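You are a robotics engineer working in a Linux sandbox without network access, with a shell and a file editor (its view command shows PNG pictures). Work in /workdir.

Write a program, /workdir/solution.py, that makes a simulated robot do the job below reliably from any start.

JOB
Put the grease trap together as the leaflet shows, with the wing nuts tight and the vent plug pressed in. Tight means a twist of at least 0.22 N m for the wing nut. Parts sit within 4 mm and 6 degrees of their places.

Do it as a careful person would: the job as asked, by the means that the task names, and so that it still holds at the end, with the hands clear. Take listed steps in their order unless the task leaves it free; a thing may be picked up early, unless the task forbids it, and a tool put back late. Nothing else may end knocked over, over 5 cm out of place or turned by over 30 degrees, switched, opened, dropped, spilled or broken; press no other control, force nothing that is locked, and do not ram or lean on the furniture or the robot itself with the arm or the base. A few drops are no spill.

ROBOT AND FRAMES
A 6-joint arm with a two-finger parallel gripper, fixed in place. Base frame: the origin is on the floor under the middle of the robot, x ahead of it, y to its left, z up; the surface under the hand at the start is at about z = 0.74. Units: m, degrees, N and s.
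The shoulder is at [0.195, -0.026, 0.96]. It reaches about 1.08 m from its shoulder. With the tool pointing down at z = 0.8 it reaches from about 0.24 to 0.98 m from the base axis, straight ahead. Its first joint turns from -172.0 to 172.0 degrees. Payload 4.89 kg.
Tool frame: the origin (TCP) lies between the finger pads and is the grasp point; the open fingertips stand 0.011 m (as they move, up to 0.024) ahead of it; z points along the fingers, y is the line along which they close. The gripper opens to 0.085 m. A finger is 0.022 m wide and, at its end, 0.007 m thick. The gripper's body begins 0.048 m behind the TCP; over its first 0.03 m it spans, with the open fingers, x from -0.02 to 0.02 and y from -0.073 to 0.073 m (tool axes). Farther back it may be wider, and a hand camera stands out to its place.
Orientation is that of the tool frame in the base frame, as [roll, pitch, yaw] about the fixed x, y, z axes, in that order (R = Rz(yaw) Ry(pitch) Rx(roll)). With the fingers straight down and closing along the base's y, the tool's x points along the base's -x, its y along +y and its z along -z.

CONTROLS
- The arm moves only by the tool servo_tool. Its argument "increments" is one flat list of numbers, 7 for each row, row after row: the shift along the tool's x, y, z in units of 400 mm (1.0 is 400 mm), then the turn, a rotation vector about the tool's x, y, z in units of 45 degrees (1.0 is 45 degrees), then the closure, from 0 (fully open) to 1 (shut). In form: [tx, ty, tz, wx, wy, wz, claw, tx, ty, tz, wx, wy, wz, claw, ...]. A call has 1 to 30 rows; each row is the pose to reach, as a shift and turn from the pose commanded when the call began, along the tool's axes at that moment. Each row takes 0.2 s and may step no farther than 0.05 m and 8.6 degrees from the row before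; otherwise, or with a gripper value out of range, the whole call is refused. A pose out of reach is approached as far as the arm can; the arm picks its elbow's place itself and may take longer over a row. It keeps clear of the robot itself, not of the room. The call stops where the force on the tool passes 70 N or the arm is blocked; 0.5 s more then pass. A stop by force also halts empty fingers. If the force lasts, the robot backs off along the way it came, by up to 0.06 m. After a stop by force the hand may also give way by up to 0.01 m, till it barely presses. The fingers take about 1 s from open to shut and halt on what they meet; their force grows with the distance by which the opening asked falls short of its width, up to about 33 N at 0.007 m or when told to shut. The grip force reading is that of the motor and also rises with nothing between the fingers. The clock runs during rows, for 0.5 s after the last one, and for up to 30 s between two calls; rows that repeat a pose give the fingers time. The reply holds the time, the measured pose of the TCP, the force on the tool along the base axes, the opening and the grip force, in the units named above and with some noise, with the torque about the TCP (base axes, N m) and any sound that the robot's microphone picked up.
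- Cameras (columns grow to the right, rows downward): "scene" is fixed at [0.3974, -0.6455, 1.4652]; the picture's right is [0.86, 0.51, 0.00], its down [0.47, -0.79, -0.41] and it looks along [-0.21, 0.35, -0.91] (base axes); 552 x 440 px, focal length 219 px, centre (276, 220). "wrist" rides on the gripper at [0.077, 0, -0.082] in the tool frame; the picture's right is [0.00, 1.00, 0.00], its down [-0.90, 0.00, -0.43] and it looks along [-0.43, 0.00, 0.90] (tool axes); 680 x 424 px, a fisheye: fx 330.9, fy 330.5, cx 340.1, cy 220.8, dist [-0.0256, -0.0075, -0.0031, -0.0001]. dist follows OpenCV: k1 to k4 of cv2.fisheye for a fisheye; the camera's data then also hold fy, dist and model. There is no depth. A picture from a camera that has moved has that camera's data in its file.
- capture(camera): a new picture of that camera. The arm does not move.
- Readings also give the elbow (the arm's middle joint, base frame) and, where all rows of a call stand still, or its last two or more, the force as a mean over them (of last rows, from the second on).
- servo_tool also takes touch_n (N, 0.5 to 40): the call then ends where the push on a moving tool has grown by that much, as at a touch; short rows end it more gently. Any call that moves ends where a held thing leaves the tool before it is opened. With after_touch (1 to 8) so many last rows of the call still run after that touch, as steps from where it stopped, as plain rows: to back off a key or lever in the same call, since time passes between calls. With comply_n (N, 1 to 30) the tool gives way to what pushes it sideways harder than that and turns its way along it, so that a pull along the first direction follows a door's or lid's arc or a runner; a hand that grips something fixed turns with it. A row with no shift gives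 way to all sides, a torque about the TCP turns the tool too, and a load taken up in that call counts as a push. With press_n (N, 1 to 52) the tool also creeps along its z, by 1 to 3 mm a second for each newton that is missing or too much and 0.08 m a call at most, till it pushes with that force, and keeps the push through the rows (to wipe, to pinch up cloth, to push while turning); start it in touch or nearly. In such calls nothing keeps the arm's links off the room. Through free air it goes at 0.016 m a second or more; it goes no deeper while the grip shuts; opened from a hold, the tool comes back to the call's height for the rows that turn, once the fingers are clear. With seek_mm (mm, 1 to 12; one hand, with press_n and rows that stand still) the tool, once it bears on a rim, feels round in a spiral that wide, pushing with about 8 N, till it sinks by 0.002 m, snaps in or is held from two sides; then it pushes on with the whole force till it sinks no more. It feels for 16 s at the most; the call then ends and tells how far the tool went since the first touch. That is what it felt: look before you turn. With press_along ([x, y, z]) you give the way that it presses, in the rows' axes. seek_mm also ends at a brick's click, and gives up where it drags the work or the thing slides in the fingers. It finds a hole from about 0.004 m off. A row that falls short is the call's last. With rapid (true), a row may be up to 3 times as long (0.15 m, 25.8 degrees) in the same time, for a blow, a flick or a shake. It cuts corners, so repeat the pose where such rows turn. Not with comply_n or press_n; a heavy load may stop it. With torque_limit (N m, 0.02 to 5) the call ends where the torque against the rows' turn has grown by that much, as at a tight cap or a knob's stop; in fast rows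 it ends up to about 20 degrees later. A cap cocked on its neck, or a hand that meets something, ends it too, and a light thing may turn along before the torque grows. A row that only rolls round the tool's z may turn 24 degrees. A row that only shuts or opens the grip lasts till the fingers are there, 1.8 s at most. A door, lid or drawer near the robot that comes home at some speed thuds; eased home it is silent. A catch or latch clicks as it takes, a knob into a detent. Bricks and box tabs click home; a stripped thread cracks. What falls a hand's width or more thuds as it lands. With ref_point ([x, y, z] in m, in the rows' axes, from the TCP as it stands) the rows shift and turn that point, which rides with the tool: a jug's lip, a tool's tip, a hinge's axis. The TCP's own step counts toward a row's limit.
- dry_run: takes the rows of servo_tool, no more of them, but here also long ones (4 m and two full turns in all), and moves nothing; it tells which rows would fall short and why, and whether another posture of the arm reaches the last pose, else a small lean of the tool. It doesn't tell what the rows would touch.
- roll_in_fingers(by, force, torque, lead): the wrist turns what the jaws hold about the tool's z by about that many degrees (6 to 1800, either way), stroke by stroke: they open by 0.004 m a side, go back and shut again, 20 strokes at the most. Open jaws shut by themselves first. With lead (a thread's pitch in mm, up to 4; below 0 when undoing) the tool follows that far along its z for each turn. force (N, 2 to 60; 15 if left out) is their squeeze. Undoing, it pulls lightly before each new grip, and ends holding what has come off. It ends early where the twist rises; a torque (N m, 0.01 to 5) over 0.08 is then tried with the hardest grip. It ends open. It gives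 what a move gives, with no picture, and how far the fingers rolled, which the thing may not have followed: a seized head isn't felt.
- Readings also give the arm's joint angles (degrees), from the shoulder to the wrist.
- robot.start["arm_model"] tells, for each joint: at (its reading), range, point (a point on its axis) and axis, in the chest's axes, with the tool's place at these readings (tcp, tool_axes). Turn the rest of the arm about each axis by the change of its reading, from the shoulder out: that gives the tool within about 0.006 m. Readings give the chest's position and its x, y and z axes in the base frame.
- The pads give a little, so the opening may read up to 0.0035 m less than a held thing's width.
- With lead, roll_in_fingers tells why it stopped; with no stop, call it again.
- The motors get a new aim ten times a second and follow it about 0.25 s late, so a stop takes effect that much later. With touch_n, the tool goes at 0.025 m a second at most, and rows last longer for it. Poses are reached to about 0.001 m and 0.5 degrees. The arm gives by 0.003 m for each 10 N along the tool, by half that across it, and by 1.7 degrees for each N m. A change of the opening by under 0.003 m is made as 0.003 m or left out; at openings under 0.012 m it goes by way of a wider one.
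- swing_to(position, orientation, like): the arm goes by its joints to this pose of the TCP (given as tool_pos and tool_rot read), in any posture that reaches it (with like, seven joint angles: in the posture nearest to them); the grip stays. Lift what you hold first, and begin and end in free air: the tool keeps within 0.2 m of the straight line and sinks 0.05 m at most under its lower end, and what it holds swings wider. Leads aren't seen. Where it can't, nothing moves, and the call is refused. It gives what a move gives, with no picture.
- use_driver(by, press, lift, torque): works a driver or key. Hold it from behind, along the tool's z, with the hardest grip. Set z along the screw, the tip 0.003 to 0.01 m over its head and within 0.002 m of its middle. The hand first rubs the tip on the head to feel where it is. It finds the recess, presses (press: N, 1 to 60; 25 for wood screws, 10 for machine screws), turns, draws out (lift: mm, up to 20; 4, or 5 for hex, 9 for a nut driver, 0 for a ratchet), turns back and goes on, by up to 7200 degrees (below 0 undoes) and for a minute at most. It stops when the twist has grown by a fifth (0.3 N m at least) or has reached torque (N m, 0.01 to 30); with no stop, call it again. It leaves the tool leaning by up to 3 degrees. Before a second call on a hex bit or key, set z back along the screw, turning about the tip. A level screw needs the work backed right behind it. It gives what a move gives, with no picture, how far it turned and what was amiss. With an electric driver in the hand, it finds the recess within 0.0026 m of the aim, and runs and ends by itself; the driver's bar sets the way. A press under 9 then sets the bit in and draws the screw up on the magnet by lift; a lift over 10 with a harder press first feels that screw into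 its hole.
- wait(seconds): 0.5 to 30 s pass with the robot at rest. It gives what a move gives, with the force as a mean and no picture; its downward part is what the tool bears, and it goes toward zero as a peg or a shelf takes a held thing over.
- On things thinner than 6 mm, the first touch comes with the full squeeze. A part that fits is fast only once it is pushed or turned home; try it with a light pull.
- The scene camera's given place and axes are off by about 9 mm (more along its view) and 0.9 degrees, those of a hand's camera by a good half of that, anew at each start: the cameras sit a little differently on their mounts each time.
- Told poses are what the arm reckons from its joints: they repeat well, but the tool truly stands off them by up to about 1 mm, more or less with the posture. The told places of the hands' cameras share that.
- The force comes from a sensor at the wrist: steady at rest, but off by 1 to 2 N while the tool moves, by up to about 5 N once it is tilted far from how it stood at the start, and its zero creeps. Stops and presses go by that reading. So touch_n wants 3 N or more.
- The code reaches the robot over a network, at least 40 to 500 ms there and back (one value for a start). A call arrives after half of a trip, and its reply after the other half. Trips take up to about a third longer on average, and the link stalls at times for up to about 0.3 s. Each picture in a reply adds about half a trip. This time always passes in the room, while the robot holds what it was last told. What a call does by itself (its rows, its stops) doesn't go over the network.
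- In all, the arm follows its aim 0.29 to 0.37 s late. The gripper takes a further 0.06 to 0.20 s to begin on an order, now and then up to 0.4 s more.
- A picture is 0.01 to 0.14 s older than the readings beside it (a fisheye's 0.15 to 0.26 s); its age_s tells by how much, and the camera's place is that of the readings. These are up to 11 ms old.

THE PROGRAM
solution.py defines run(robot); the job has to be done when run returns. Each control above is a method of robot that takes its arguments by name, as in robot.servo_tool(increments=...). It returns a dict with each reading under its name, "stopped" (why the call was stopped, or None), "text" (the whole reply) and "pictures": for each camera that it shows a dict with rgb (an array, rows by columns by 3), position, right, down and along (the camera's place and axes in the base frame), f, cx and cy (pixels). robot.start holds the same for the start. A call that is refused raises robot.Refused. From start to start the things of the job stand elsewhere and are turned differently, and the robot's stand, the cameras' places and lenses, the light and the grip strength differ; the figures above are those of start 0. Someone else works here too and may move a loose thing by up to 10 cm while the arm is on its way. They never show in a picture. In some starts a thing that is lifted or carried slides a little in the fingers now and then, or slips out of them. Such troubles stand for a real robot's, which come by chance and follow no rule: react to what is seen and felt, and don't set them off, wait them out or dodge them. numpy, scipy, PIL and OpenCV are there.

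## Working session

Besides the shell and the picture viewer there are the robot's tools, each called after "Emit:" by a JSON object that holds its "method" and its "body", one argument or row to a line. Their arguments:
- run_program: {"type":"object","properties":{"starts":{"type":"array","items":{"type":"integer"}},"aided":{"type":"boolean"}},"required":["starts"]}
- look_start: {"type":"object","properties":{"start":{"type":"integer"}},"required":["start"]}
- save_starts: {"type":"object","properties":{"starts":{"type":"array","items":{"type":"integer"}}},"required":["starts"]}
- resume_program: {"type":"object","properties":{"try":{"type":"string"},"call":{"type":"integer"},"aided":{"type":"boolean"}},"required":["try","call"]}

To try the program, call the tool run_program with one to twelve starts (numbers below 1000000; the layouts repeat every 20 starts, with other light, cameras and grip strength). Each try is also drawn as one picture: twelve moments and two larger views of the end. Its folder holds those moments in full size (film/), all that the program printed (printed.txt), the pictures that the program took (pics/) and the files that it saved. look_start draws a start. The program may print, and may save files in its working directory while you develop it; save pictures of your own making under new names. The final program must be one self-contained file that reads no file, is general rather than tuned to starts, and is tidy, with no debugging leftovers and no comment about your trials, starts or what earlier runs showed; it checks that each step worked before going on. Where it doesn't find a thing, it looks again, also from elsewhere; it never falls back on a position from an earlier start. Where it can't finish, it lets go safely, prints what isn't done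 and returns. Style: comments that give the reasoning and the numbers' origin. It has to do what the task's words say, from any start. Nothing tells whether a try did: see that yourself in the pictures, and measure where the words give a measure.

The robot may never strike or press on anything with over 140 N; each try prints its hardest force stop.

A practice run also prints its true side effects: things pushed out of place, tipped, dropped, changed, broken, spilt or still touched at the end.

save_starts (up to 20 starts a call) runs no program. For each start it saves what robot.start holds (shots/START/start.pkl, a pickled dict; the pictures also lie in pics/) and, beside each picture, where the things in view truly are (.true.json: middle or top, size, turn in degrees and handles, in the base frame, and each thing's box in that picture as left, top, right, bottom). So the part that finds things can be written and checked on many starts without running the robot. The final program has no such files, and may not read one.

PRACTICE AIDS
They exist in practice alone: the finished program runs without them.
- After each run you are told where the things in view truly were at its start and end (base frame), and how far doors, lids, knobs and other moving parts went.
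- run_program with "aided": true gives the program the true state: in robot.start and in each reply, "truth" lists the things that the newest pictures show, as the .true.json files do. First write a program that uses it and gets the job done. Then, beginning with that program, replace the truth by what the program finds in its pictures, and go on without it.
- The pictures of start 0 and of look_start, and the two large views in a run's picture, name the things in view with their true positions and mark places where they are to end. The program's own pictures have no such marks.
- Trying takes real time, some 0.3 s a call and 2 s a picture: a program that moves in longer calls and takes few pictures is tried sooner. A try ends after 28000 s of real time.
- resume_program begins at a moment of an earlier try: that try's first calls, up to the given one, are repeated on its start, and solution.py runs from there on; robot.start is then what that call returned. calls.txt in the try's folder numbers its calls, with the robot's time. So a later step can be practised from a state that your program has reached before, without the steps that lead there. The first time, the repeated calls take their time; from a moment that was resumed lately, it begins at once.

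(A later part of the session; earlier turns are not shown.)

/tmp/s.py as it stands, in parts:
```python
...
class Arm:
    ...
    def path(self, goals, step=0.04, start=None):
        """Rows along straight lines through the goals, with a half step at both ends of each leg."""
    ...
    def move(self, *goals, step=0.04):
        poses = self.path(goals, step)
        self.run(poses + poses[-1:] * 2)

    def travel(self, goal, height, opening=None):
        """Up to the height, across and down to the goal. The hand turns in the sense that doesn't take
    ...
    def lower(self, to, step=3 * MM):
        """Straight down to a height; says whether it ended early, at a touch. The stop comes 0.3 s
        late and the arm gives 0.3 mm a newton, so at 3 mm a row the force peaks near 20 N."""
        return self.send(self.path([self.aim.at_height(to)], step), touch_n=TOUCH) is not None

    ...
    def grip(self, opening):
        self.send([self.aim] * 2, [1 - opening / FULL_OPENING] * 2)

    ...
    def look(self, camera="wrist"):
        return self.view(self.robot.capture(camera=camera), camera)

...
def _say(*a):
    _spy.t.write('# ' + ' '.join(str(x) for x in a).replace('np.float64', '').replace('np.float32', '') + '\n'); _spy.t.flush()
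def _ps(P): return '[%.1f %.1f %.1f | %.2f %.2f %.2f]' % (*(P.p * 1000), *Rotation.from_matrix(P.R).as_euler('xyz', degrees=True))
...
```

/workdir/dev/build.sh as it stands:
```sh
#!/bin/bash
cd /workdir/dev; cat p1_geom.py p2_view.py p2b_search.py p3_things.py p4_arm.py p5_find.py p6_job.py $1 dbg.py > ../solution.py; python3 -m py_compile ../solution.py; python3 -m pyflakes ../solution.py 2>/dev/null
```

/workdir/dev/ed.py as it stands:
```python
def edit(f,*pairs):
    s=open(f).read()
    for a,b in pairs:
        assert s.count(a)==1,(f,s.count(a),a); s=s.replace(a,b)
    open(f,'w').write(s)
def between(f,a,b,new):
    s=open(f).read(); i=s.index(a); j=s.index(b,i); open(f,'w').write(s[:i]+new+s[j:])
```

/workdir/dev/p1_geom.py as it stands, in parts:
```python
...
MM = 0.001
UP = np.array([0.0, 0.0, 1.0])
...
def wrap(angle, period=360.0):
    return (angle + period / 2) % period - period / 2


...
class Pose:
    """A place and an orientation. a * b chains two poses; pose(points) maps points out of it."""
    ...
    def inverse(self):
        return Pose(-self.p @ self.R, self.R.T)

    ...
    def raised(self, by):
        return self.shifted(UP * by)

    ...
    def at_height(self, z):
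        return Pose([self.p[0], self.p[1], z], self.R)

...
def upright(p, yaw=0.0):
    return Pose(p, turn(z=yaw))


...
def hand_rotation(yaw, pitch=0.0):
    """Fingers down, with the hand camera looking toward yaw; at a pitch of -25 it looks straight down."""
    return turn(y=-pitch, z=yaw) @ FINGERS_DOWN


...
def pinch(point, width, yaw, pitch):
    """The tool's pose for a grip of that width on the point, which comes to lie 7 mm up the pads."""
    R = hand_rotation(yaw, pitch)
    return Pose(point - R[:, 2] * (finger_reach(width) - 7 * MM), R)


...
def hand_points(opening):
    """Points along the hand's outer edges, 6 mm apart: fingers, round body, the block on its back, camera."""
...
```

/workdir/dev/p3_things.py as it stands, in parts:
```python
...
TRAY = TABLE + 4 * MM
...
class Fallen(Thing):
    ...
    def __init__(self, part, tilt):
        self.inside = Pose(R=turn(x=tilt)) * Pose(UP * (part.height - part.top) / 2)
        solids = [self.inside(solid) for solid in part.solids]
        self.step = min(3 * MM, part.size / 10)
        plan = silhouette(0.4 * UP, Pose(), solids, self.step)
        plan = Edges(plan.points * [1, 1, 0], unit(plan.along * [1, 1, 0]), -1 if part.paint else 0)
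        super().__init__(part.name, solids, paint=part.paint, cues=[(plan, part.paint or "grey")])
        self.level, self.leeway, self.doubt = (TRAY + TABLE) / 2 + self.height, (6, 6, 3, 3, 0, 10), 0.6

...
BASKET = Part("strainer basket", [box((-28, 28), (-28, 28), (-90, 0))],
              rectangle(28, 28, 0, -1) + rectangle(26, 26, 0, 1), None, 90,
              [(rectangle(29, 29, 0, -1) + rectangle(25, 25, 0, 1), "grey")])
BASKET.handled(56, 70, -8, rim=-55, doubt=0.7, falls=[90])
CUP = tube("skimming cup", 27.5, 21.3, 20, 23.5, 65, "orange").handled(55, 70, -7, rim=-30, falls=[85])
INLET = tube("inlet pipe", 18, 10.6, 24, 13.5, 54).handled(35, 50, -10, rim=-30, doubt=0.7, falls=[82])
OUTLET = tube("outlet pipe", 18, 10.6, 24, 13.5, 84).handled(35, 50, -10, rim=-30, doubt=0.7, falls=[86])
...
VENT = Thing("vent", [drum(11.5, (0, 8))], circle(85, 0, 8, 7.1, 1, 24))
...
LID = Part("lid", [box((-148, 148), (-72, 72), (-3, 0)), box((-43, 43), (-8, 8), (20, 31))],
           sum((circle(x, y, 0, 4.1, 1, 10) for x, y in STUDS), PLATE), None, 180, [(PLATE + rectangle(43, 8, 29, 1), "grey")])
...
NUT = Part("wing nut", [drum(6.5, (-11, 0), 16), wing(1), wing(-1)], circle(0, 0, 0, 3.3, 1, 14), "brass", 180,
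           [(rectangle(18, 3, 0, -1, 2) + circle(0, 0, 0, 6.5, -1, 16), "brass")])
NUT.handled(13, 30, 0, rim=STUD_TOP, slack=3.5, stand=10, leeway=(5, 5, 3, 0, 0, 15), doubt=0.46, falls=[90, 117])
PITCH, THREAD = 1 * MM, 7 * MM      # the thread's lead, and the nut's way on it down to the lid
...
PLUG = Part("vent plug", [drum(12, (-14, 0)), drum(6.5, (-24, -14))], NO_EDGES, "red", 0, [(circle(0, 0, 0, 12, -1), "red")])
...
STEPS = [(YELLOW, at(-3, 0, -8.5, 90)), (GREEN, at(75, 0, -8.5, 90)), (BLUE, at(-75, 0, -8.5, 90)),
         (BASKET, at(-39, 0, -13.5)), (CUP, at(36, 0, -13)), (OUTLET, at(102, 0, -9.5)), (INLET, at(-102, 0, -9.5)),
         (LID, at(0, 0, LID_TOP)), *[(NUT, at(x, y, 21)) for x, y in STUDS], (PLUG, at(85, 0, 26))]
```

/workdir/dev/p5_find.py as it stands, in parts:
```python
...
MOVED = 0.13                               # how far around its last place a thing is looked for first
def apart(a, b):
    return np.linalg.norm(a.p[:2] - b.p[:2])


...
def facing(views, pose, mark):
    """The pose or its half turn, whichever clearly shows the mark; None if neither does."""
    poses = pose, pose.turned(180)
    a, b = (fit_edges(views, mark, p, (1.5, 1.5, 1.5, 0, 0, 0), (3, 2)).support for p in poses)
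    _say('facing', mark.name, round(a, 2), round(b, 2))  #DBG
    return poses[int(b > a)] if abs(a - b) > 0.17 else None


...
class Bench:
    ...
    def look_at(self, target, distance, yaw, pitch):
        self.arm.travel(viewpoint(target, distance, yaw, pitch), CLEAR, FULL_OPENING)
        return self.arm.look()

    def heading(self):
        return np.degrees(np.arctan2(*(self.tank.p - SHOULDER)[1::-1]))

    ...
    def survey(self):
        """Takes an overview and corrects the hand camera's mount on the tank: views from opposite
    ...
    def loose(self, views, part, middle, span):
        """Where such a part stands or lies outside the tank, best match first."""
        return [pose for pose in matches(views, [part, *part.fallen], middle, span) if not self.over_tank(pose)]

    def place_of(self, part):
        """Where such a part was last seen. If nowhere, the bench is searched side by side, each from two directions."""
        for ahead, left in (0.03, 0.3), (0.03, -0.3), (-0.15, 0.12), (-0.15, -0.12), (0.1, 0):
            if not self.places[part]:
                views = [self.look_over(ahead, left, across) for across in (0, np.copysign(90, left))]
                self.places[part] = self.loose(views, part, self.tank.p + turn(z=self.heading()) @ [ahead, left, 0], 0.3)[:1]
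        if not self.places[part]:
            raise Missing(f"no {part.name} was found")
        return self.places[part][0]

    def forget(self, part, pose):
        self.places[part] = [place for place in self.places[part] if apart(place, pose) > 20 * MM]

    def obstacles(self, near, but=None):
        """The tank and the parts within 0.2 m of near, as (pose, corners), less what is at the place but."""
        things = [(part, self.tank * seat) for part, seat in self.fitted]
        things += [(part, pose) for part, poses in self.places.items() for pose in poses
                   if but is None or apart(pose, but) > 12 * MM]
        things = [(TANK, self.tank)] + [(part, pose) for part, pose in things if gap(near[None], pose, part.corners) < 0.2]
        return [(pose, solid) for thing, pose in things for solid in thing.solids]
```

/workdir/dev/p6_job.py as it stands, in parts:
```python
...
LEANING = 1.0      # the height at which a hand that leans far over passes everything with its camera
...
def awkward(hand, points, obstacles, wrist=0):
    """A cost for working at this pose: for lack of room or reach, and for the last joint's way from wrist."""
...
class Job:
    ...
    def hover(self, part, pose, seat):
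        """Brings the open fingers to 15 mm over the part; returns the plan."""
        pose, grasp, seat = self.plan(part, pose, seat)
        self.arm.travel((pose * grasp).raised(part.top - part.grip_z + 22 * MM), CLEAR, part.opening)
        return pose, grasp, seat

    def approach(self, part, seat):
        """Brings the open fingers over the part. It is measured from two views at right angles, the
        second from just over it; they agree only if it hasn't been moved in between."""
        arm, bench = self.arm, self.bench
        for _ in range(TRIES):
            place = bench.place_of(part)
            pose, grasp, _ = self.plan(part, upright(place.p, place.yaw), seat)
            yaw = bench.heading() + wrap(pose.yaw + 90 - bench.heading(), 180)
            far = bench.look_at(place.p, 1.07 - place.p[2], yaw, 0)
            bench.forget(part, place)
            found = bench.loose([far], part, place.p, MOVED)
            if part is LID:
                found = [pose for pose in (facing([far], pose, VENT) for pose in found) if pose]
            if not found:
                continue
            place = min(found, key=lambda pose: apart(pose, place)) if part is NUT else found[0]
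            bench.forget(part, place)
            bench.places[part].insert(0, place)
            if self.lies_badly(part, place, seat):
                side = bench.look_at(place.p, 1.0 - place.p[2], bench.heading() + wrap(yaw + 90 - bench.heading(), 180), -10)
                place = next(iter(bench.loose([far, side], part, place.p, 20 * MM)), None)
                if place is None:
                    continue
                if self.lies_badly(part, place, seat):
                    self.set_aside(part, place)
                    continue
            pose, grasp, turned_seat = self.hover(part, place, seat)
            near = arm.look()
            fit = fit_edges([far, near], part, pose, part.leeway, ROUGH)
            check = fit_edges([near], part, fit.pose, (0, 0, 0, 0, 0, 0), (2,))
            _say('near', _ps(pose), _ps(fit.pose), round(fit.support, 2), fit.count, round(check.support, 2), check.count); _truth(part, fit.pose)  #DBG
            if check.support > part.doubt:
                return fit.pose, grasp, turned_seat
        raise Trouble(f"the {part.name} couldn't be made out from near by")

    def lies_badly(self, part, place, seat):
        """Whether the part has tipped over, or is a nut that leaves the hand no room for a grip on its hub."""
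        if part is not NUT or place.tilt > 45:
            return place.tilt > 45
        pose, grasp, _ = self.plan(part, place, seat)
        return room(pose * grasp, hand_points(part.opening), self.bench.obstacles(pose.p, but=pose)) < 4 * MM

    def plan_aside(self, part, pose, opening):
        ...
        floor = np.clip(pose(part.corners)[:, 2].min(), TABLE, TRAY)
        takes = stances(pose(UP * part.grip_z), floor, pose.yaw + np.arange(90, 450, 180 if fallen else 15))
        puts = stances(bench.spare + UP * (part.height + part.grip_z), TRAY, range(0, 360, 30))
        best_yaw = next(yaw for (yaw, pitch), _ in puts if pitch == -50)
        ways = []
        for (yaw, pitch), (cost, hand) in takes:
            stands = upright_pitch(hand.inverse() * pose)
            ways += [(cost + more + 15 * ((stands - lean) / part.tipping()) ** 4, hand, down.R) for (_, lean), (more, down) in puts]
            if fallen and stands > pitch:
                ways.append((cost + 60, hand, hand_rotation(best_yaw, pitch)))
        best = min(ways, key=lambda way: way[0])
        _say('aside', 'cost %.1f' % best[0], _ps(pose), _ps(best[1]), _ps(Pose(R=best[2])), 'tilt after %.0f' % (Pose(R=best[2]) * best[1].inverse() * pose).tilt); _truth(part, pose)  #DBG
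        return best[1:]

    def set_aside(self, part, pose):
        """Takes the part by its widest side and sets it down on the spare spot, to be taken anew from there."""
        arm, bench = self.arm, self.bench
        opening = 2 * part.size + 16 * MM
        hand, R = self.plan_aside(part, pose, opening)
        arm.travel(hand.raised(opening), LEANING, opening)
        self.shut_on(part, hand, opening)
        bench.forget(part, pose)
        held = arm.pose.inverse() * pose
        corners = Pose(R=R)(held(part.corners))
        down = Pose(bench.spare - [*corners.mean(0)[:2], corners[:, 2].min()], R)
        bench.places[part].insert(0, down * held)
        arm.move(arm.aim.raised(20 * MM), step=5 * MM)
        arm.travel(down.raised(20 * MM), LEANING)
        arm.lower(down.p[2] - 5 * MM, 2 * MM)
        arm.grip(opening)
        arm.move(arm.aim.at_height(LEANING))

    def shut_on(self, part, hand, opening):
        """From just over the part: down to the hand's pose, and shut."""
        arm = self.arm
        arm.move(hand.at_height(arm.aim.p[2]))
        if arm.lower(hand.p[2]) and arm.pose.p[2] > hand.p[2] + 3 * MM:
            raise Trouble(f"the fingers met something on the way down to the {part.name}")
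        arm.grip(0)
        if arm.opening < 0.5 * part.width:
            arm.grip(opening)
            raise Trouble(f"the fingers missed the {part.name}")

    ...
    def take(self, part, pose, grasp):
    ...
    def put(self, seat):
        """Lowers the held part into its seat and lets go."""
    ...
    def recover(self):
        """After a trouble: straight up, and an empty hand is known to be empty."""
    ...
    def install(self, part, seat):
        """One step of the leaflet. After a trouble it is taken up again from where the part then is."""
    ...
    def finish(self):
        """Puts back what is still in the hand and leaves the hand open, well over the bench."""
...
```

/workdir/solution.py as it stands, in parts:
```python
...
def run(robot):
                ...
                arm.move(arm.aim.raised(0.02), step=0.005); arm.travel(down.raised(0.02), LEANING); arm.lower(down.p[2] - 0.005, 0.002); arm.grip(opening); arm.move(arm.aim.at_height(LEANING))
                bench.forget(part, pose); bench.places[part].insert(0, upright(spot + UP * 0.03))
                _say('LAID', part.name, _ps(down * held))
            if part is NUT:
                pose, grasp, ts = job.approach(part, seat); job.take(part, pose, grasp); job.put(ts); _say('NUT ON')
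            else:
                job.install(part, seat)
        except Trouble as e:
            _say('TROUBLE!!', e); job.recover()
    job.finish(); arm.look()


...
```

View /workdir/v/a.png

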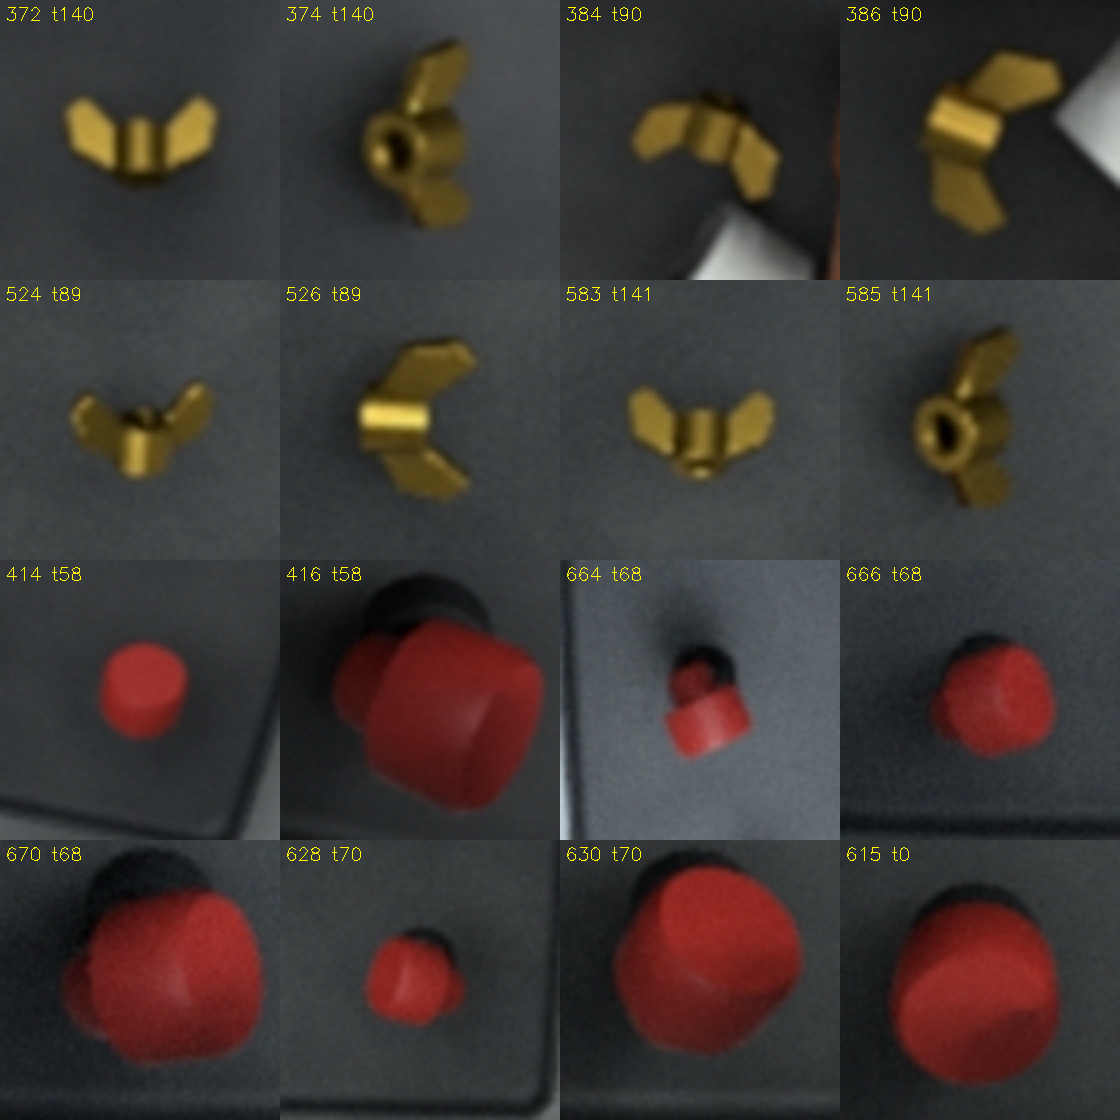

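```bash
cd /workdir/dev; cat > /tmp/e.py <<'EOF'
import sys; sys.path.insert(0,'/workdir/dev')
from ed import *
edit('p3_things.py',("falls=[90, 117]","falls=[90, 117, 140]"),("falls=[85]","falls=[82]"),("(6, 6, 3, 3, 0, 10), 0.6","(6, 6, 3, 6, 0, 10), 0.6"))
edit('p5_find.py',('''    def place_of(self, part):''','''    def sight(self, views, part, place):
        """Looks for the part that was at the place, and notes where it is now. None if it doesn't show."""
        self.forget(part, place)
        found = self.loose(views, part, place.p, MOVED)
        if part is LID:
            found = [pose for pose in (facing(views, pose, VENT) for pose in found) if pose]
        if not found:
            return None
        place = min(found, key=lambda pose: apart(pose, place)) if part is NUT else found[0]
        self.forget(part, place)
        self.places[part].insert(0, place)
        return place

    def place_of(self, part):'''))
between('p6_job.py',"            bench.forget(part, place)\n            found = bench.loose([far]","            pose, grasp, turned_seat = self.hover(part, place, seat)",'''            place = bench.sight([far], part, place)
            if place and self.lies_badly(part, place, seat):
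                side = bench.look_at(place.p, 1.0 - place.p[2], bench.heading() + wrap(yaw + 90 - bench.heading(), 180), -10)
                place = bench.sight([far, side], part, place)
                if place and self.lies_badly(part, place, seat):
                    self.set_aside(part, place)
                    continue
            if not place:
                continue
''')
edit('p6_job.py',('''            if fallen and stands > pitch:
                ways.append((cost + 60, hand, hand_rotation(best_yaw, pitch)))''','''            if fallen and abs(stands - 90) < 35:
                ways.append((cost + 60 + 0.1 * abs(stands - 90), hand, hand_rotation(best_yaw, stands - 90)))'''),
("arm.travel(hand.raised(opening), LEANING, opening)","arm.travel(hand.at_height(LEANING), LEANING, opening)"),
("""        arm.travel(down.raised(20 * MM), LEANING)
        arm.lower(down.p[2] - 5 * MM, 2 * MM)""","""        arm.travel(down.at_height(LEANING), LEANING)
        arm.lower(down.p[2] - 5 * MM)"""),
('"""From just over the part: down to the hand\'s pose, and shut."""','"""From over the part: down to the hand\'s pose, and shut."""'))
EOF
python3 /tmp/e.py; cat > x3.py <<'EOF'

_main = run
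def run(robot):
    tank = [t for t in robot.start['truth'] if 'tank' in t['name']][0]['centre']
    rng = np.random.default_rng(int(abs(tank[0] * 1000 + tank[1] * 7000))); job = Job(robot); arm, bench = job.arm, job.bench
    bench.survey(); n = 0
    for part, seat in STEPS:
        try:
            n += part is NUT
            if part.fallen and (part is not BASKET or rng.random() < 0.3) and (part is not NUT or n > 1):
                pose, grasp, _ = job.approach(part, seat)
                opening = 2 * part.size + 16 * MM; pts = hand_points(opening); obs = bench.obstacles(pose.p, but=pose)
                hand = min((pinch(pose(UP * (part.grip_z + (0.004 if part is NUT else 0))), 2 * part.size, pose.yaw + y, 30) for y in (range(90, 450, part.period) if part.period else range(0, 360, 30))), key=lambda h: awkward(h, pts, obs))
                arm.travel(hand.at_height(0.95), LEANING, opening); job.shut_on(part, hand, opening); held = arm.pose.inverse() * pose
                lidtray = np.r_[job.lid_at.p[:2], TRAY] if part in (NUT, PLUG) else None
                spot = np.r_[pose.p[:2], TRAY]
                spot = spot + (lidtray - spot) * (0.25 if part is PLUG else 0) if part in (NUT, PLUG) else spot + (bench.spare - spot) * 0.25
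                obs = bench.obstacles(spot, but=pose); ways = []
                for y in range(0, 360, 20):
                    R = hand_rotation(y, -35); c = Pose(R=R)(held(part.corners)); d = Pose(spot - [*c.mean(0)[:2], c[:, 2].min()], R)
                    ways.append((awkward(d, pts, obs) + rng.uniform(0, 60), d))
                down = min(ways, key=lambda w: w[0])[1]
                arm.move(arm.aim.raised(0.02), step=0.005); arm.travel(down.at_height(0.95), LEANING); arm.lower(down.p[2] - 0.005); arm.grip(opening); arm.move(arm.aim.at_height(LEANING))
                bench.forget(part, pose); bench.places[part].insert(0, upright(spot + UP * 0.03))
                _say('LAID', part.name, _ps(down * held))
            if part is LID: job.lid_at = bench.places[LID][0]
            if part is NUT:
                pose, grasp, ts = job.approach(part, seat); job.take(part, pose, grasp); job.put(ts); _say('NUT ON')
            else:
                job.install(part, seat)
        except Trouble as e:
            _say('TROUBLE!!', e); job.recover()
            if part not in (NUT, PLUG): break
    job.finish(); arm.look()
EOF
./build.sh x3.py
```

```text
(no output)
```

Emit:
{"method": "run_program", "body": {
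  "starts": [22,32,10,4,16,18],
  "aided": true
}}

```text
start 22: the program ran to its end; ended at 311 s after 118 calls; force stops 0; side effects: none; picture: runs/014_start22/film.png
truly, at the start (base frame, m): grease trap tank middle [0.528, 0.494, 0.806], turned 51.0 degrees; blue baffle middle [0.842, 0.399, 0.791], turned 47.0 degrees; yellow baffle middle [0.76, 0.311, 0.791], turned 47.0 degrees; green baffle middle [0.801, 0.355, 0.791], turned 47.0 degrees; strainer basket middle [0.684, 0.266, 0.789], turned -43.0 degrees; skimming cup middle [0.761, 0.194, 0.776], turned -43.0 degrees; inlet pipe middle [0.919, 0.307, 0.771], turned -43.0 degrees; outlet pipe middle [0.862, 0.244, 0.786], turned -43.0 degrees; trap lid middle [0.316, 0.838, 0.771], turned -156.0 degrees; wing nut middle [0.359, 0.507, 0.751], turned 83.0 degrees; wing nut middle [0.368, 0.621, 0.754], turned -45.0 degrees; wing nut middle [0.411, 0.663, 0.754], turned -45.0 degrees; wing nut middle [0.453, 0.706, 0.754], turned -45.0 degrees; vent plug middle [0.495, 0.748, 0.758], turned -45.0 degrees
truly, at the end (base frame, m): grease trap tank middle [0.528, 0.494, 0.806], turned 51.0 degrees; blue baffle middle [0.48, 0.437, 0.797], turned 51.0 degrees; yellow baffle middle [0.525, 0.493, 0.797], turned 51.0 degrees; green baffle middle [0.575, 0.553, 0.797], turned 51.0 degrees; strainer basket middle [0.682, 0.279, 0.777], turned 10.0 degrees; skimming cup middle [0.761, 0.194, 0.776], turned -43.0 degrees; inlet pipe middle [0.919, 0.307, 0.771], turned -43.0 degrees; outlet pipe middle [0.862, 0.244, 0.786], turned -43.0 degrees; trap lid middle [0.316, 0.838, 0.771], turned -156.0 degrees; wing nut middle [0.359, 0.507, 0.751], turned 83.0 degrees; wing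 nut middle [0.368, 0.621, 0.754], turned -45.0 degrees; wing nut middle [0.411, 0.663, 0.754], turned -45.0 degrees; wing nut middle [0.453, 0.706, 0.754], turned -45.0 degrees; vent plug middle [0.495, 0.748, 0.758], turned -45.0 degrees; grease trap leaflet middle [0.847, 0.661, 0.873], turned -43.0 degrees; grease trap parts tray middle [0.354, 0.72, 0.748], turned -45.0 degrees

start 32: the program ran to its end; ended at 690 s after 214 calls; force stops 0; side effects: none; picture: runs/014_start32/film.png
truly, at the start (base frame, m): grease trap tank middle [0.692, -0.055, 0.806], turned -170.0 degrees; blue baffle middle [0.81, -0.315, 0.791], turned 1.0 degrees; yellow baffle middle [0.69, -0.318, 0.791], turned 1.0 degrees; green baffle middle [0.75, -0.316, 0.791], turned 1.0 degrees; strainer basket middle [0.605, -0.295, 0.789], turned -89.0 degrees; skimming cup middle [0.607, -0.4, 0.776], turned -89.0 degrees; inlet pipe middle [0.798, -0.435, 0.771], turned -89.0 degrees; outlet pipe middle [0.713, -0.437, 0.786], turned -89.0 degrees; trap lid middle [0.783, 0.367, 0.771], turned 163.0 degrees; wing nut middle [0.611, 0.088, 0.751], turned 87.0 degrees; wing nut middle [0.68, 0.188, 0.754], turned -91.0 degrees; wing nut middle [0.74, 0.187, 0.754], turned -91.0 degrees; wing nut middle [0.8, 0.185, 0.754], turned -91.0 degrees; vent plug middle [0.86, 0.184, 0.758], turned -91.0 degrees; grease trap parts tray middle [0.742, 0.267, 0.748], turned -91.0 degrees
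truly, at the end (base frame, m): grease trap tank middle [0.692, -0.055, 0.806], turned -170.0 degrees; blue baffle middle [0.765, -0.041, 0.797], turned 10.0 degrees; yellow baffle middle [0.695, -0.055, 0.797], turned 10.0 degrees; green baffle middle [0.618, -0.068, 0.797], turned 10.0 degrees; strainer basket middle [0.731, -0.049, 0.795], turned -80.0 degrees; skimming cup middle [0.656, -0.063, 0.807], turned -124.0 degrees; inlet pipe middle [0.798, -0.435, 0.771], turned -89.0 degrees; outlet pipe middle [0.69, -0.409, 0.76], turned -39.0 degrees; trap lid middle [0.783, 0.367, 0.771], turned 163.0 degrees; vent plug middle [0.86, 0.184, 0.758], turned -91.0 degrees; grease trap parts tray middle [0.696, -0.363, 0.752], turned -89.0 degrees

start 10: the program ran to its end; ended at 2013 s after 612 calls; force stops 0; side effects: none; picture: runs/014_start10/film.png
truly, at the start (base frame, m): grease trap tank middle [0.557, 0.006, 0.806], turned 9.0 degrees; blue baffle middle [0.668, -0.232, 0.791], turned 8.0 degrees; yellow baffle middle [0.549, -0.247, 0.791], turned 8.0 degrees; green baffle middle [0.608, -0.24, 0.791], turned 8.0 degrees; strainer basket middle [0.461, -0.234, 0.789], turned -82.0 degrees; skimming cup middle [0.475, -0.338, 0.776], turned -82.0 degrees; inlet pipe middle [0.669, -0.352, 0.771], turned -82.0 degrees; outlet pipe middle [0.585, -0.364, 0.786], turned -82.0 degrees; trap lid middle [0.565, 0.389, 0.771], turned -9.0 degrees; wing nut middle [0.485, 0.188, 0.754], turned -160.0 degrees; wing nut middle [0.555, 0.234, 0.754], turned -89.0 degrees; wing nut middle [0.615, 0.236, 0.754], turned -89.0 degrees; wing nut middle [0.675, 0.237, 0.754], turned -89.0 degrees; vent plug middle [0.735, 0.239, 0.758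], turned -89.0 degrees; grease trap leaflet middle [0.897, -0.055, 0.873], turned -94.0 degrees; grease trap parts tray middle [0.56, -0.291, 0.752], turned -82.0 degrees
truly, at the end (base frame, m): grease trap tank middle [0.556, 0.006, 0.806], turned 9.0 degrees; trap lid middle [0.558, 0.007, 0.871], turned 8.0 degrees; wing nut middle [0.686, 0.074, 0.873], turned -111.0 degrees; wing nut middle [0.7, -0.021, 0.873], turned 69.0 degrees; vent plug middle [0.692, 0.279, 0.755], turned 19.0 degrees; grease trap parts tray middle [0.611, 0.316, 0.748], turned -89.0 degrees; grease trap leaflet middle [0.897, -0.055, 0.873], turned -94.0 degrees

start 4: the program ran to its end; ended at 1908 s after 599 calls; force stops 0; side effects: none; picture: runs/014_start4/film.png
truly, at the start (base frame, m): grease trap tank middle [0.586, -0.273, 0.806], turned -5.0 degrees; blue baffle middle [0.719, -0.481, 0.791], turned 23.0 degrees; yellow baffle middle [0.608, -0.527, 0.791], turned 23.0 degrees; green baffle middle [0.664, -0.504, 0.791], turned 23.0 degrees; strainer basket middle [0.52, -0.537, 0.789], turned -67.0 degrees; skimming cup middle [0.561, -0.634, 0.776], turned -67.0 degrees; inlet pipe middle [0.752, -0.597, 0.771], turned -67.0 degrees; outlet pipe middle [0.673, -0.63, 0.786], turned -67.0 degrees; trap lid middle [0.569, 0.14, 0.771], turned 32.0 degrees; wing nut middle [0.524, -0.072, 0.754], turned -149.0 degrees; wing nut middle [0.589, -0.013, 0.754], turned -69.0 degrees; wing nut middle [0.645, 0.008, 0.754], turned -69.0 degrees; wing nut middle [0.701, 0.03, 0.754], turned -69.0 degrees; vent plug middle [0.757, 0.052, 0.758], turned -69.0 degrees; grease trap parts tray middle [0.617, 0.083, 0.748], turned -69.0 degrees
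truly, at the end (base frame, m): grease trap tank middle [0.586, -0.273, 0.806], turned -5.0 degrees; trap lid middle [0.588, -0.272, 0.871], turned -5.0 degrees; wing nut middle [0.453, -0.213, 0.873], turned 54.0 degrees; wing nut middle [0.72, -0.333, 0.873], turned 55.0 degrees; wing nut middle [0.445, -0.309, 0.873], turned -155.0 degrees; wing nut middle [0.728, -0.238, 0.873], turned 55.0 degrees; vent plug middle [0.71, 0.08, 0.755], turned 41.0 degrees; grease trap parts tray middle [0.619, 0.09, 0.748], turned -68.0 degrees

start 16: the program ran to its end; ended at 761 s after 230 calls; force stops 0; side effects: none; picture: runs/014_start16/film.png
truly, at the start (base frame, m): grease trap tank middle [0.473, -0.542, 0.806], turned -138.0 degrees; blue baffle middle [0.391, -0.849, 0.791], turned -46.0 degrees; yellow baffle middle [0.308, -0.763, 0.791], turned -46.0 degrees; green baffle middle [0.35, -0.806, 0.791], turned -46.0 degrees; strainer basket middle [0.267, -0.684, 0.789], turned -136.0 degrees; skimming cup middle [0.191, -0.757, 0.776], turned -136.0 degrees; inlet pipe middle [0.294, -0.922, 0.771], turned -136.0 degrees; outlet pipe middle [0.235, -0.86, 0.786], turned -136.0 degrees; trap lid middle [0.859, -0.346, 0.771], turned -68.0 degrees; wing nut middle [0.436, -0.311, 0.751], turned 78.0 degrees; wing nut middle [0.633, -0.378, 0.754], turned -135.0 degrees; wing nut middle [0.675, -0.421, 0.754], turned -135.0 degrees; wing nut middle [0.718, -0.463, 0.754], turned -135.0 degrees; vent plug middle [0.76, -0.506, 0.758], turned -135.0 degrees
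truly, at the end (base frame, m): grease trap tank middle [0.473, -0.542, 0.806], turned -138.0 degrees; blue baffle middle [0.528, -0.492, 0.797], turned 42.0 degrees; yellow baffle middle [0.475, -0.541, 0.797], turned 42.0 degrees; green baffle middle [0.416, -0.592, 0.797], turned 42.0 degrees; strainer basket middle [0.5, -0.516, 0.795], turned 132.0 degrees; skimming cup middle [0.445, -0.566, 0.807], turned 169.0 degrees; inlet pipe middle [0.294, -0.922, 0.771], turned -136.0 degrees; outlet pipe middle [0.233, -0.818, 0.761], turned -22.0 degrees; trap lid middle [0.859, -0.346, 0.771], turned -68.0 degrees; vent plug middle [0.76, -0.506, 0.758], turned -135.0 degrees; grease trap parts tray middle [0.279, -0.798, 0.752], turned -136.0 degrees

start 18: the program ran to its end; ended at 695 s after 222 calls; force stops 0; side effects: none; picture: runs/014_start18/film.png
truly, at the start (base frame, m): grease trap tank middle [0.642, -0.249, 0.806], turned -177.0 degrees; blue baffle middle [0.752, -0.477, 0.791], turned -3.0 degrees; yellow baffle middle [0.632, -0.471, 0.791], turned -3.0 degrees; green baffle middle [0.692, -0.474, 0.791], turned -3.0 degrees; strainer basket middle [0.549, -0.443, 0.789], turned -93.0 degrees; skimming cup middle [0.544, -0.547, 0.776], turned -93.0 degrees; inlet pipe middle [0.732, -0.596, 0.771], turned -93.0 degrees; outlet pipe middle [0.647, -0.592, 0.786], turned -93.0 degrees; trap lid middle [0.71, 0.182, 0.771], turned -26.0 degrees; wing nut middle [0.463, -0.048, 0.751], turned 164.0 degrees; wing nut middle [0.615, -0.02, 0.754], turned -90.0 degrees; wing nut middle [0.675, -0.02, 0.754], turned -90.0 degrees; wing nut middle [0.735, -0.02, 0.754], turned -90.0 degrees; vent plug middle [0.795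, -0.019, 0.758], turned -90.0 degrees; grease trap parts tray middle [0.675, 0.06, 0.748], turned -90.0 degrees
truly, at the end (base frame, m): grease trap tank middle [0.642, -0.249, 0.806], turned -177.0 degrees; blue baffle middle [0.717, -0.244, 0.797], turned 3.0 degrees; yellow baffle middle [0.645, -0.248, 0.797], turned 3.0 degrees; green baffle middle [0.568, -0.252, 0.797], turned 3.0 degrees; strainer basket middle [0.681, -0.246, 0.795], turned 3.0 degrees; skimming cup middle [0.607, -0.251, 0.807], turned -1.0 degrees; inlet pipe middle [0.732, -0.596, 0.771], turned -93.0 degrees; outlet pipe middle [0.62, -0.549, 0.76], turned -70.0 degrees; trap lid middle [0.71, 0.182, 0.771], turned -26.0 degrees; wing nut middle [0.463, -0.048, 0.751], turned 164.0 degrees; wing nut middle [0.615, -0.02, 0.754], turned -90.0 degrees; wing nut middle [0.675, -0.02, 0.754], turned -90.0 degrees; wing nut middle [0.735, -0.02, 0.754], turned -90.0 degrees; grease trap parts tray middle [0.635, -0.517, 0.752], turned -93.0 degrees; grease trap leaflet middle [0.954, -0.314, 0.873], turned -93.0 degrees
```

```bash
cd /workdir/runs; cat > ../dev/ev.sh <<'EOF'
#!/bin/bash
# ev.sh RUN first last pattern
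awk -v a=$2 -v b=$3 '/^[0-9]/{n=$1} /^#/{if(n>=a&&n<=b)print n, $0}' /workdir/runs/$1/calls.log | grep -E "$4" | sed "s/'//g; s/ 0.00 0.00//g; s/\.\([0-9]\)[0-9] /.\1 /g" | cut -c1-${5:-170}
EOF
chmod +x ../dev/ev.sh; for r in 014_start22 014_start32 014_start10 014_start4 014_start16 014_start18; do echo == $r; ../dev/ev.sh $r 0 999 "LAID|aside|TROUBLE|NUT ON|feel (sk|out|inl|vent)|tilt [1-9][0-9]+ est" 150; done
```

```text
== 014_start22
91 # LAID strainer basket [677.2 306.7 807.3 | 0.0 65.1 100.04]
115 # TROUBLE!! no strainer basket was found
== 014_start32
109 # LAID skimming cup [583.8 -366.4 792.8 | 0.0 65.0 160.12]
114 # aside cost 9.6 [573.8 -356.3 772.3 | 85.7 -0.1 -111.28] [574.4 -356.5 782.8 | 180.0 30.0 158.72] [0.0 0.0 0.0 | -180.0 -40.0 -150.00] tilt after
114 #    truth-est [-1.  0.  0.]  tilt 85 est tilt 86
146 # feel skimming cup -0.5
161 # LAID outlet pipe [708.7 -383.4 791.7 | -0.0 65.0 39.76]
165 # aside cost 12.5 [721.4 -382.4 762.3 | 86.1 0.0 130.21] [717.9 -385.4 776.6 | -180.0 -20.0 -139.79] [0.0 0.0 0.0 | 180.0 60.0 150.00] tilt after 
165 #    truth-est [-0.  0.  1.]  tilt 86 est tilt 86
170 # TROUBLE the fingers met something on the way down to the outlet pipe
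175 # aside cost 12.7 [721.5 -382.5 761.2 | 86.8 0.0 130.08] [718.0 -385.4 775.5 | 180.0 -20.0 -139.92] [0.0 0.0 0.0 | 180.0 60.0 150.00] tilt after 7
175 #    truth-est [-0.  1.  1.]  tilt 86 est tilt 87
180 # TROUBLE the fingers met something on the way down to the outlet pipe
185 # aside cost 12.8 [721.4 -382.5 761.8 | 86.9 0.0 130.04] [717.9 -385.5 776.2 | -180.0 -20.0 -139.96] [0.0 0.0 0.0 | 180.0 60.0 150.00] tilt after 
185 #    truth-est [-0.  0.  1.]  tilt 86 est tilt 87
190 # TROUBLE the fingers met something on the way down to the outlet pipe
195 # aside cost 12.7 [721.6 -382.4 761.6 | 86.6 0.0 130.00] [718.1 -385.3 775.9 | 180.0 -20.0 -140.00] [0.0 0.0 0.0 | 180.0 60.0 150.00] tilt after 7
195 #    truth-est [-0.  1.  1.]  tilt 86 est tilt 87
200 # TROUBLE the fingers met something on the way down to the outlet pipe
205 # aside cost 12.6 [721.7 -382.4 761.6 | 86.2 0.0 130.18] [718.2 -385.3 775.9 | 180.0 -20.0 -139.82] [0.0 0.0 0.0 | 180.0 60.0 150.00] tilt after 6
205 #    truth-est [0. 1. 1.]  tilt 86 est tilt 86
210 # TROUBLE the fingers met something on the way down to the outlet pipe
211 # TROUBLE!! the fingers met something on the way down to the outlet pipe
== 014_start10
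108 # LAID skimming cup [459.3 -331.5 792.8 | -0.4 65.0 -120.47]
122 # aside cost 8.6 [452.8 -346.2 775.3 | 80.5 -0.0 -31.24] [453.1 -345.7 785.1 | 180.0 -30.0 58.76] [0.0 0.0 0.0 | 180.0 40.0 150.00] tilt after 11
122 #    truth-est [ 1.  0. -1.]  tilt 85 est tilt 81
154 # feel skimming cup -0.3
169 # LAID outlet pipe [538.1 -356.0 791.9 | 0.1 64.9 -119.88]
173 # aside cost 9.8 [543.1 -374.8 761.4 | 85.6 -0.0 -35.75] [543.0 -375.0 772.8 | 180.0 -40.0 54.25] [0.0 0.0 0.0 | 180.0 40.0 150.00] tilt after 6
173 #    truth-est [1. 2. 1.]  tilt 86 est tilt 86
204 # feel outlet pipe 0.1
220 # LAID inlet pipe [612.2 -299.0 779.1 | -0.0 65.0 100.00]
224 # aside cost 10.2 [606.2 -292.1 760.9 | 87.6 -0.1 -171.32] [606.9 -296.6 775.4 | -180.0 20.0 98.68] [0.0 0.0 0.0 | 180.0 -60.0 30.00] tilt after 8
224 #    truth-est [-0.  1. -1.]  tilt 90 est tilt 88
257 # feel inlet pipe 0.2
300 # NUT ON
320 # LAID wing nut [613.3 238.7 754.6 | 64.9 0.0 -149.82]
324 # aside cost 10.6 [613.0 239.0 758.1 | 91.4 -0.0 -151.57] [606.5 251.1 766.7 | 180.0 -60.0 -61.57] [0.0 0.0 0.0 | 180.0 20.0 150.00] tilt after 11
324 #    truth-est [ 0.  1. -2.] yaw 1 tilt 90 est tilt 91
359 # NUT ON
377 # LAID wing nut [674.0 240.6 754.5 | 65.0 0.0 -169.91]
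381 # aside cost 69.1 [673.6 247.3 749.8 | 144.0 0.1 -171.62] [672.8 252.7 766.5 | 180.0 -20.0 -81.62] [0.0 0.0 0.0 | 180.0 34.0 30.00] tilt after 90
381 #    truth-est [-0.  1. -3.] yaw 2 tilt 142 est tilt 144
399 # aside cost 12.5 [458.5 -232.6 750.3 | 83.9 -0.0 -59.94] [456.1 -234.0 767.7 | -180.0 10.0 -149.94] [0.0 0.0 0.0 | 180.0 -60.0 30.00] tilt after 
399 #    truth-est [ 1.  1. -1.] yaw 1 tilt 90 est tilt 84
432 # NUT ON
451 # LAID wing nut [484.5 192.0 754.6 | 64.7 0.3 169.94]
455 # aside cost 17.9 [481.8 196.4 750.9 | 96.2 -0.2 169.39] [482.8 201.8 769.9 | 180.0 20.0 79.39] [0.0 0.0 0.0 | 180.0 -60.0 30.00] tilt after 16
455 #    truth-est [-0. -0. -1.] yaw 1 tilt 90 est tilt 96
488 # NUT ON
504 # LAID vent plug [687.9 288.4 760.8 | 46.8 51.7 153.80]
508 #    truth-est [-1. -5.  2.]  tilt 59 est tilt 0
512 #    truth-est [-1. -5.  3.]  tilt 59 est tilt 0
516 #    truth-est [-1. -5.  2.]  tilt 59 est tilt 0
520 #    truth-est [-1. -5.  2.]  tilt 59 est tilt 0
524 #    truth-est [-1. -5.  2.]  tilt 59 est tilt 0
524 # TROUBLE the vent plug couldnt be made out from near by
529 #    truth-est [-1. -6.  2.]  tilt 59 est tilt 0
533 #    truth-est [-1. -5.  1.]  tilt 59 est tilt 0
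537 #    truth-est [-1. -5.  2.]  tilt 59 est tilt 0
541 #    truth-est [-1. -5.  2.]  tilt 59 est tilt 0
545 #    truth-est [-1. -5.  2.]  tilt 59 est tilt 0
545 # TROUBLE the vent plug couldnt be made out from near by
550 #    truth-est [-1. -6.  2.]  tilt 59 est tilt 0
554 #    truth-est [-1. -5.  3.]  tilt 59 est tilt 0
558 #    truth-est [-1. -5.  2.]  tilt 59 est tilt 0
562 #    truth-est [-1. -6.  2.]  tilt 59 est tilt 0
566 #    truth-est [-1. -5.  2.]  tilt 59 est tilt 0
566 # TROUBLE the vent plug couldnt be made out from near by
571 #    truth-est [-1. -5.  2.]  tilt 59 est tilt 0
575 #    truth-est [-1. -5.  2.]  tilt 59 est tilt 0
579 #    truth-est [-1. -5.  1.]  tilt 59 est tilt 0
583 #    truth-est [-1. -5.  3.]  tilt 59 est tilt 0
587 #    truth-est [-1. -5.  2.]  tilt 59 est tilt 0
587 # TROUBLE the vent plug couldnt be made out from near by
592 #    truth-est [-1. -5.  2.]  tilt 59 est tilt 0
596 #    truth-est [-1. -5.  1.]  tilt 59 est tilt 0
600 #    truth-est [-1. -6.  1.]  tilt 59 est tilt 0
604 #    truth-est [-1. -5.  3.]  tilt 59 est tilt 0
608 #    truth-est [-1. -5.  3.]  tilt 59 est tilt 0
608 # TROUBLE the vent plug couldnt be made out from near by
609 # TROUBLE!! the vent plug couldnt be made out from near by
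== 014_start4
110 # LAID skimming cup [532.8 -624.0 792.9 | -0.1 64.9 -140.00]
114 # aside cost 9.2 [523.7 -633.7 770.6 | 85.9 0.1 -49.08] [521.6 -635.5 778.3 | 180.0 -50.0 40.92] [0.0 0.0 0.0 | 180.0 30.0 120.00] tilt after 6
114 #    truth-est [1. 2. 1.]  tilt 85 est tilt 86
146 # feel skimming cup -0.4
161 # LAID outlet pipe [605.1 -605.7 792.0 | 0.2 64.8 -179.65]
166 # aside cost 10.7 [592.6 -599.1 761.8 | 85.4 0.0 -87.99] [597.2 -598.9 775.9 | -180.0 20.0 -177.99] [0.0 0.0 0.0 | 180.0 -60.0 30.00] tilt after 5
166 #    truth-est [ 1.  2. -0.]  tilt 86 est tilt 85
198 # feel outlet pipe -0.0
217 # LAID inlet pipe [672.0 -588.7 779.1 | -0.2 65.0 -160.35]
232 # aside cost 10.0 [660.2 -591.0 760.9 | 88.1 0.1 -68.23] [656.7 -592.4 768.5 | 180.0 -60.0 21.77] [0.0 0.0 0.0 | 180.0 20.0 120.00] tilt after 8
232 #    truth-est [ 1.  1. -0.]  tilt 90 est tilt 88
264 # feel inlet pipe 0.3
304 # NUT ON
322 # LAID wing nut [643.6 7.7 754.5 | -65.1 0.0 129.75]
341 # NUT ON
357 # LAID wing nut [589.0 -5.0 754.5 | -65.2 0.0 10.02]
362 # aside cost 68.6 [587.0 2.6 751.8 | 143.0 0.0 -168.58] [585.9 7.9 768.6 | 180.0 -20.0 -78.58] [0.0 0.0 0.0 | 180.0 33.0 30.00] tilt after 90
362 #    truth-est [ 0. -1. -2.] yaw -0 tilt 138 est tilt 143
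380 # aside cost 12.9 [516.6 -536.4 750.4 | 84.4 -0.1 -62.71] [514.1 -537.7 767.8 | -180.0 10.0 -152.71] [0.0 0.0 0.0 | 180.0 -60.0 30.00] tilt after 
380 #    truth-est [1. 1. 0.] yaw 2 tilt 90 est tilt 84
414 # NUT ON
430 # LAID wing nut [522.8 -63.2 754.5 | 65.4 0.1 -170.43]
451 # NUT ON
468 # LAID vent plug [705.8 90.3 760.8 | 0.3 65.0 120.24]
473 #    truth-est [ 2. -6.  2.]  tilt 60 est tilt 0
477 #    truth-est [ 2. -5.  2.]  tilt 60 est tilt 0
481 #    truth-est [ 2. -5.  2.]  tilt 60 est tilt 0
491 #    truth-est [ 2. -6.  2.]  tilt 60 est tilt 0
491 # TROUBLE the vent plug couldnt be made out from near by
502 #    truth-est [ 2. -4.  4.]  tilt 60 est tilt 0
506 #    truth-est [ 2. -6.  1.]  tilt 60 est tilt 0
510 #    truth-est [ 2. -6.  1.]  tilt 60 est tilt 0
514 #    truth-est [ 2. -5.  2.]  tilt 60 est tilt 0
514 # TROUBLE the vent plug couldnt be made out from near by
537 #    truth-est [ 2. -6.  2.]  tilt 60 est tilt 0
539 # TROUBLE the vent plug couldnt be made out from near by
548 #    truth-est [ 2. -5.  2.]  tilt 60 est tilt 0
558 #    truth-est [ 2. -5.  2.]  tilt 60 est tilt 0
568 #    truth-est [ 2. -5.  2.]  tilt 60 est tilt 0
568 # TROUBLE the vent plug couldnt be made out from near by
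579 #    truth-est [ 2. -6.  1.]  tilt 60 est tilt 0
595 #    truth-est [ 2. -6.  2.]  tilt 60 est tilt 0
595 # TROUBLE the vent plug couldnt be made out from near by
596 # TROUBLE!! the vent plug couldnt be made out from near by
== 014_start16
115 # LAID skimming cup [185.2 -738.9 792.9 | -0.0 64.9 179.76]
129 # aside cost 9.1 [169.9 -742.0 771.7 | 85.0 0.0 -89.74] [165.8 -742.0 777.4 | 180.0 -60.0 0.26] [0.0 0.0 0.0 | 180.0 10.0 90.00] tilt after 15
129 #    truth-est [ 0.  1. -2.]  tilt 85 est tilt 85
161 # feel skimming cup -0.4
177 # LAID outlet pipe [257.1 -790.6 791.9 | -0.0 64.9 59.76]
181 # aside cost 10.3 [251.9 -781.0 763.6 | 85.5 0.0 150.93] [249.7 -785.0 777.7 | 180.0 20.0 60.93] [0.0 0.0 0.0 | 180.0 -60.0 -0.00] tilt after 6
181 #    truth-est [-1.  1.  0.]  tilt 86 est tilt 86
186 # TROUBLE the fingers met something on the way down to the outlet pipe
191 # aside cost 10.1 [251.9 -780.7 764.0 | 84.6 0.0 151.16] [249.7 -784.7 778.0 | 180.0 20.0 61.16] [0.0 0.0 0.0 | 180.0 -60.0 -0.00] tilt after 5
191 #    truth-est [-1.  1.  0.]  tilt 86 est tilt 85
196 # TROUBLE the fingers met something on the way down to the outlet pipe
201 # aside cost 10.1 [252.0 -780.8 764.2 | 84.6 0.0 151.22] [249.8 -784.8 778.2 | 180.0 20.0 61.22] [0.0 0.0 0.0 | 180.0 -60.0 -0.00] tilt after 5
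201 #    truth-est [-1.  1.  0.]  tilt 86 est tilt 85
206 # TROUBLE the fingers met something on the way down to the outlet pipe
211 # aside cost 10.1 [251.8 -780.8 764.3 | 84.6 0.0 151.10] [249.6 -784.8 778.3 | 180.0 20.0 61.10] [0.0 0.0 0.0 | 180.0 -60.0 -0.00] tilt after 5
211 #    truth-est [-2.  1.  0.]  tilt 86 est tilt 85
216 # TROUBLE the fingers met something on the way down to the outlet pipe
221 # aside cost 10.2 [251.8 -781.0 764.0 | 84.8 0.0 151.15] [249.7 -785.0 778.0 | 180.0 20.0 61.15] [0.0 0.0 0.0 | 180.0 -60.0 -0.00] tilt after 5
221 #    truth-est [-1.  1.  0.]  tilt 86 est tilt 85
226 # TROUBLE the fingers met something on the way down to the outlet pipe
227 # TROUBLE!! the fingers met something on the way down to the outlet pipe
== 014_start18
108 # LAID skimming cup [533.7 -540.7 792.8 | -0.2 65.0 -120.35]
122 # aside cost 8.7 [527.3 -552.4 774.9 | 80.9 -0.0 -30.82] [527.6 -552.0 784.8 | 180.0 -30.0 59.18] [0.0 0.0 0.0 | 180.0 40.0 150.00] tilt after 11
122 #    truth-est [-1.  0.  1.]  tilt 85 est tilt 81
154 # feel skimming cup -0.3
169 # LAID outlet pipe [651.0 -543.4 791.6 | 0.0 65.1 20.12]
173 # aside cost 12.1 [661.0 -535.7 761.7 | 86.6 0.0 106.91] [656.6 -537.0 776.0 | 180.0 -20.0 -163.09] [0.0 0.0 0.0 | 180.0 60.0 180.00] tilt after 7
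173 #    truth-est [-1.  1. -1.]  tilt 86 est tilt 87
178 # TROUBLE the fingers met something on the way down to the outlet pipe
183 # aside cost 12.3 [661.2 -535.7 760.7 | 86.4 0.0 106.91] [656.8 -537.1 775.0 | 180.0 -20.0 -163.09] [0.0 0.0 0.0 | 180.0 60.0 180.00] tilt after 6
183 #    truth-est [-1.  2. -1.]  tilt 86 est tilt 86
188 # TROUBLE the fingers met something on the way down to the outlet pipe
193 # aside cost 12.0 [661.0 -535.7 761.7 | 85.6 -0.0 107.34] [656.6 -537.0 775.9 | 180.0 -20.0 -162.66] [0.0 0.0 0.0 | 180.0 60.0 180.00] tilt after 
193 #    truth-est [-1.  2. -1.]  tilt 86 est tilt 86
198 # TROUBLE the fingers met something on the way down to the outlet pipe
203 # aside cost 12.1 [661.1 -535.8 761.6 | 86.0 0.0 107.20] [656.7 -537.1 775.9 | 180.0 -20.0 -162.80] [0.0 0.0 0.0 | 180.0 60.0 180.00] tilt after 6
203 #    truth-est [-0.  1. -1.]  tilt 86 est tilt 86
208 # TROUBLE the fingers met something on the way down to the outlet pipe
213 # aside cost 12.1 [661.3 -535.6 761.7 | 86.0 0.0 107.10] [657.0 -537.0 775.9 | 180.0 -20.0 -162.90] [0.0 0.0 0.0 | 180.0 60.0 180.00] tilt after 6
213 #    truth-est [-1.  1. -1.]  tilt 86 est tilt 86
218 # TROUBLE the fingers met something on the way down to the outlet pipe
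219 # TROUBLE!! the fingers met something on the way down to the outlet pipe
```

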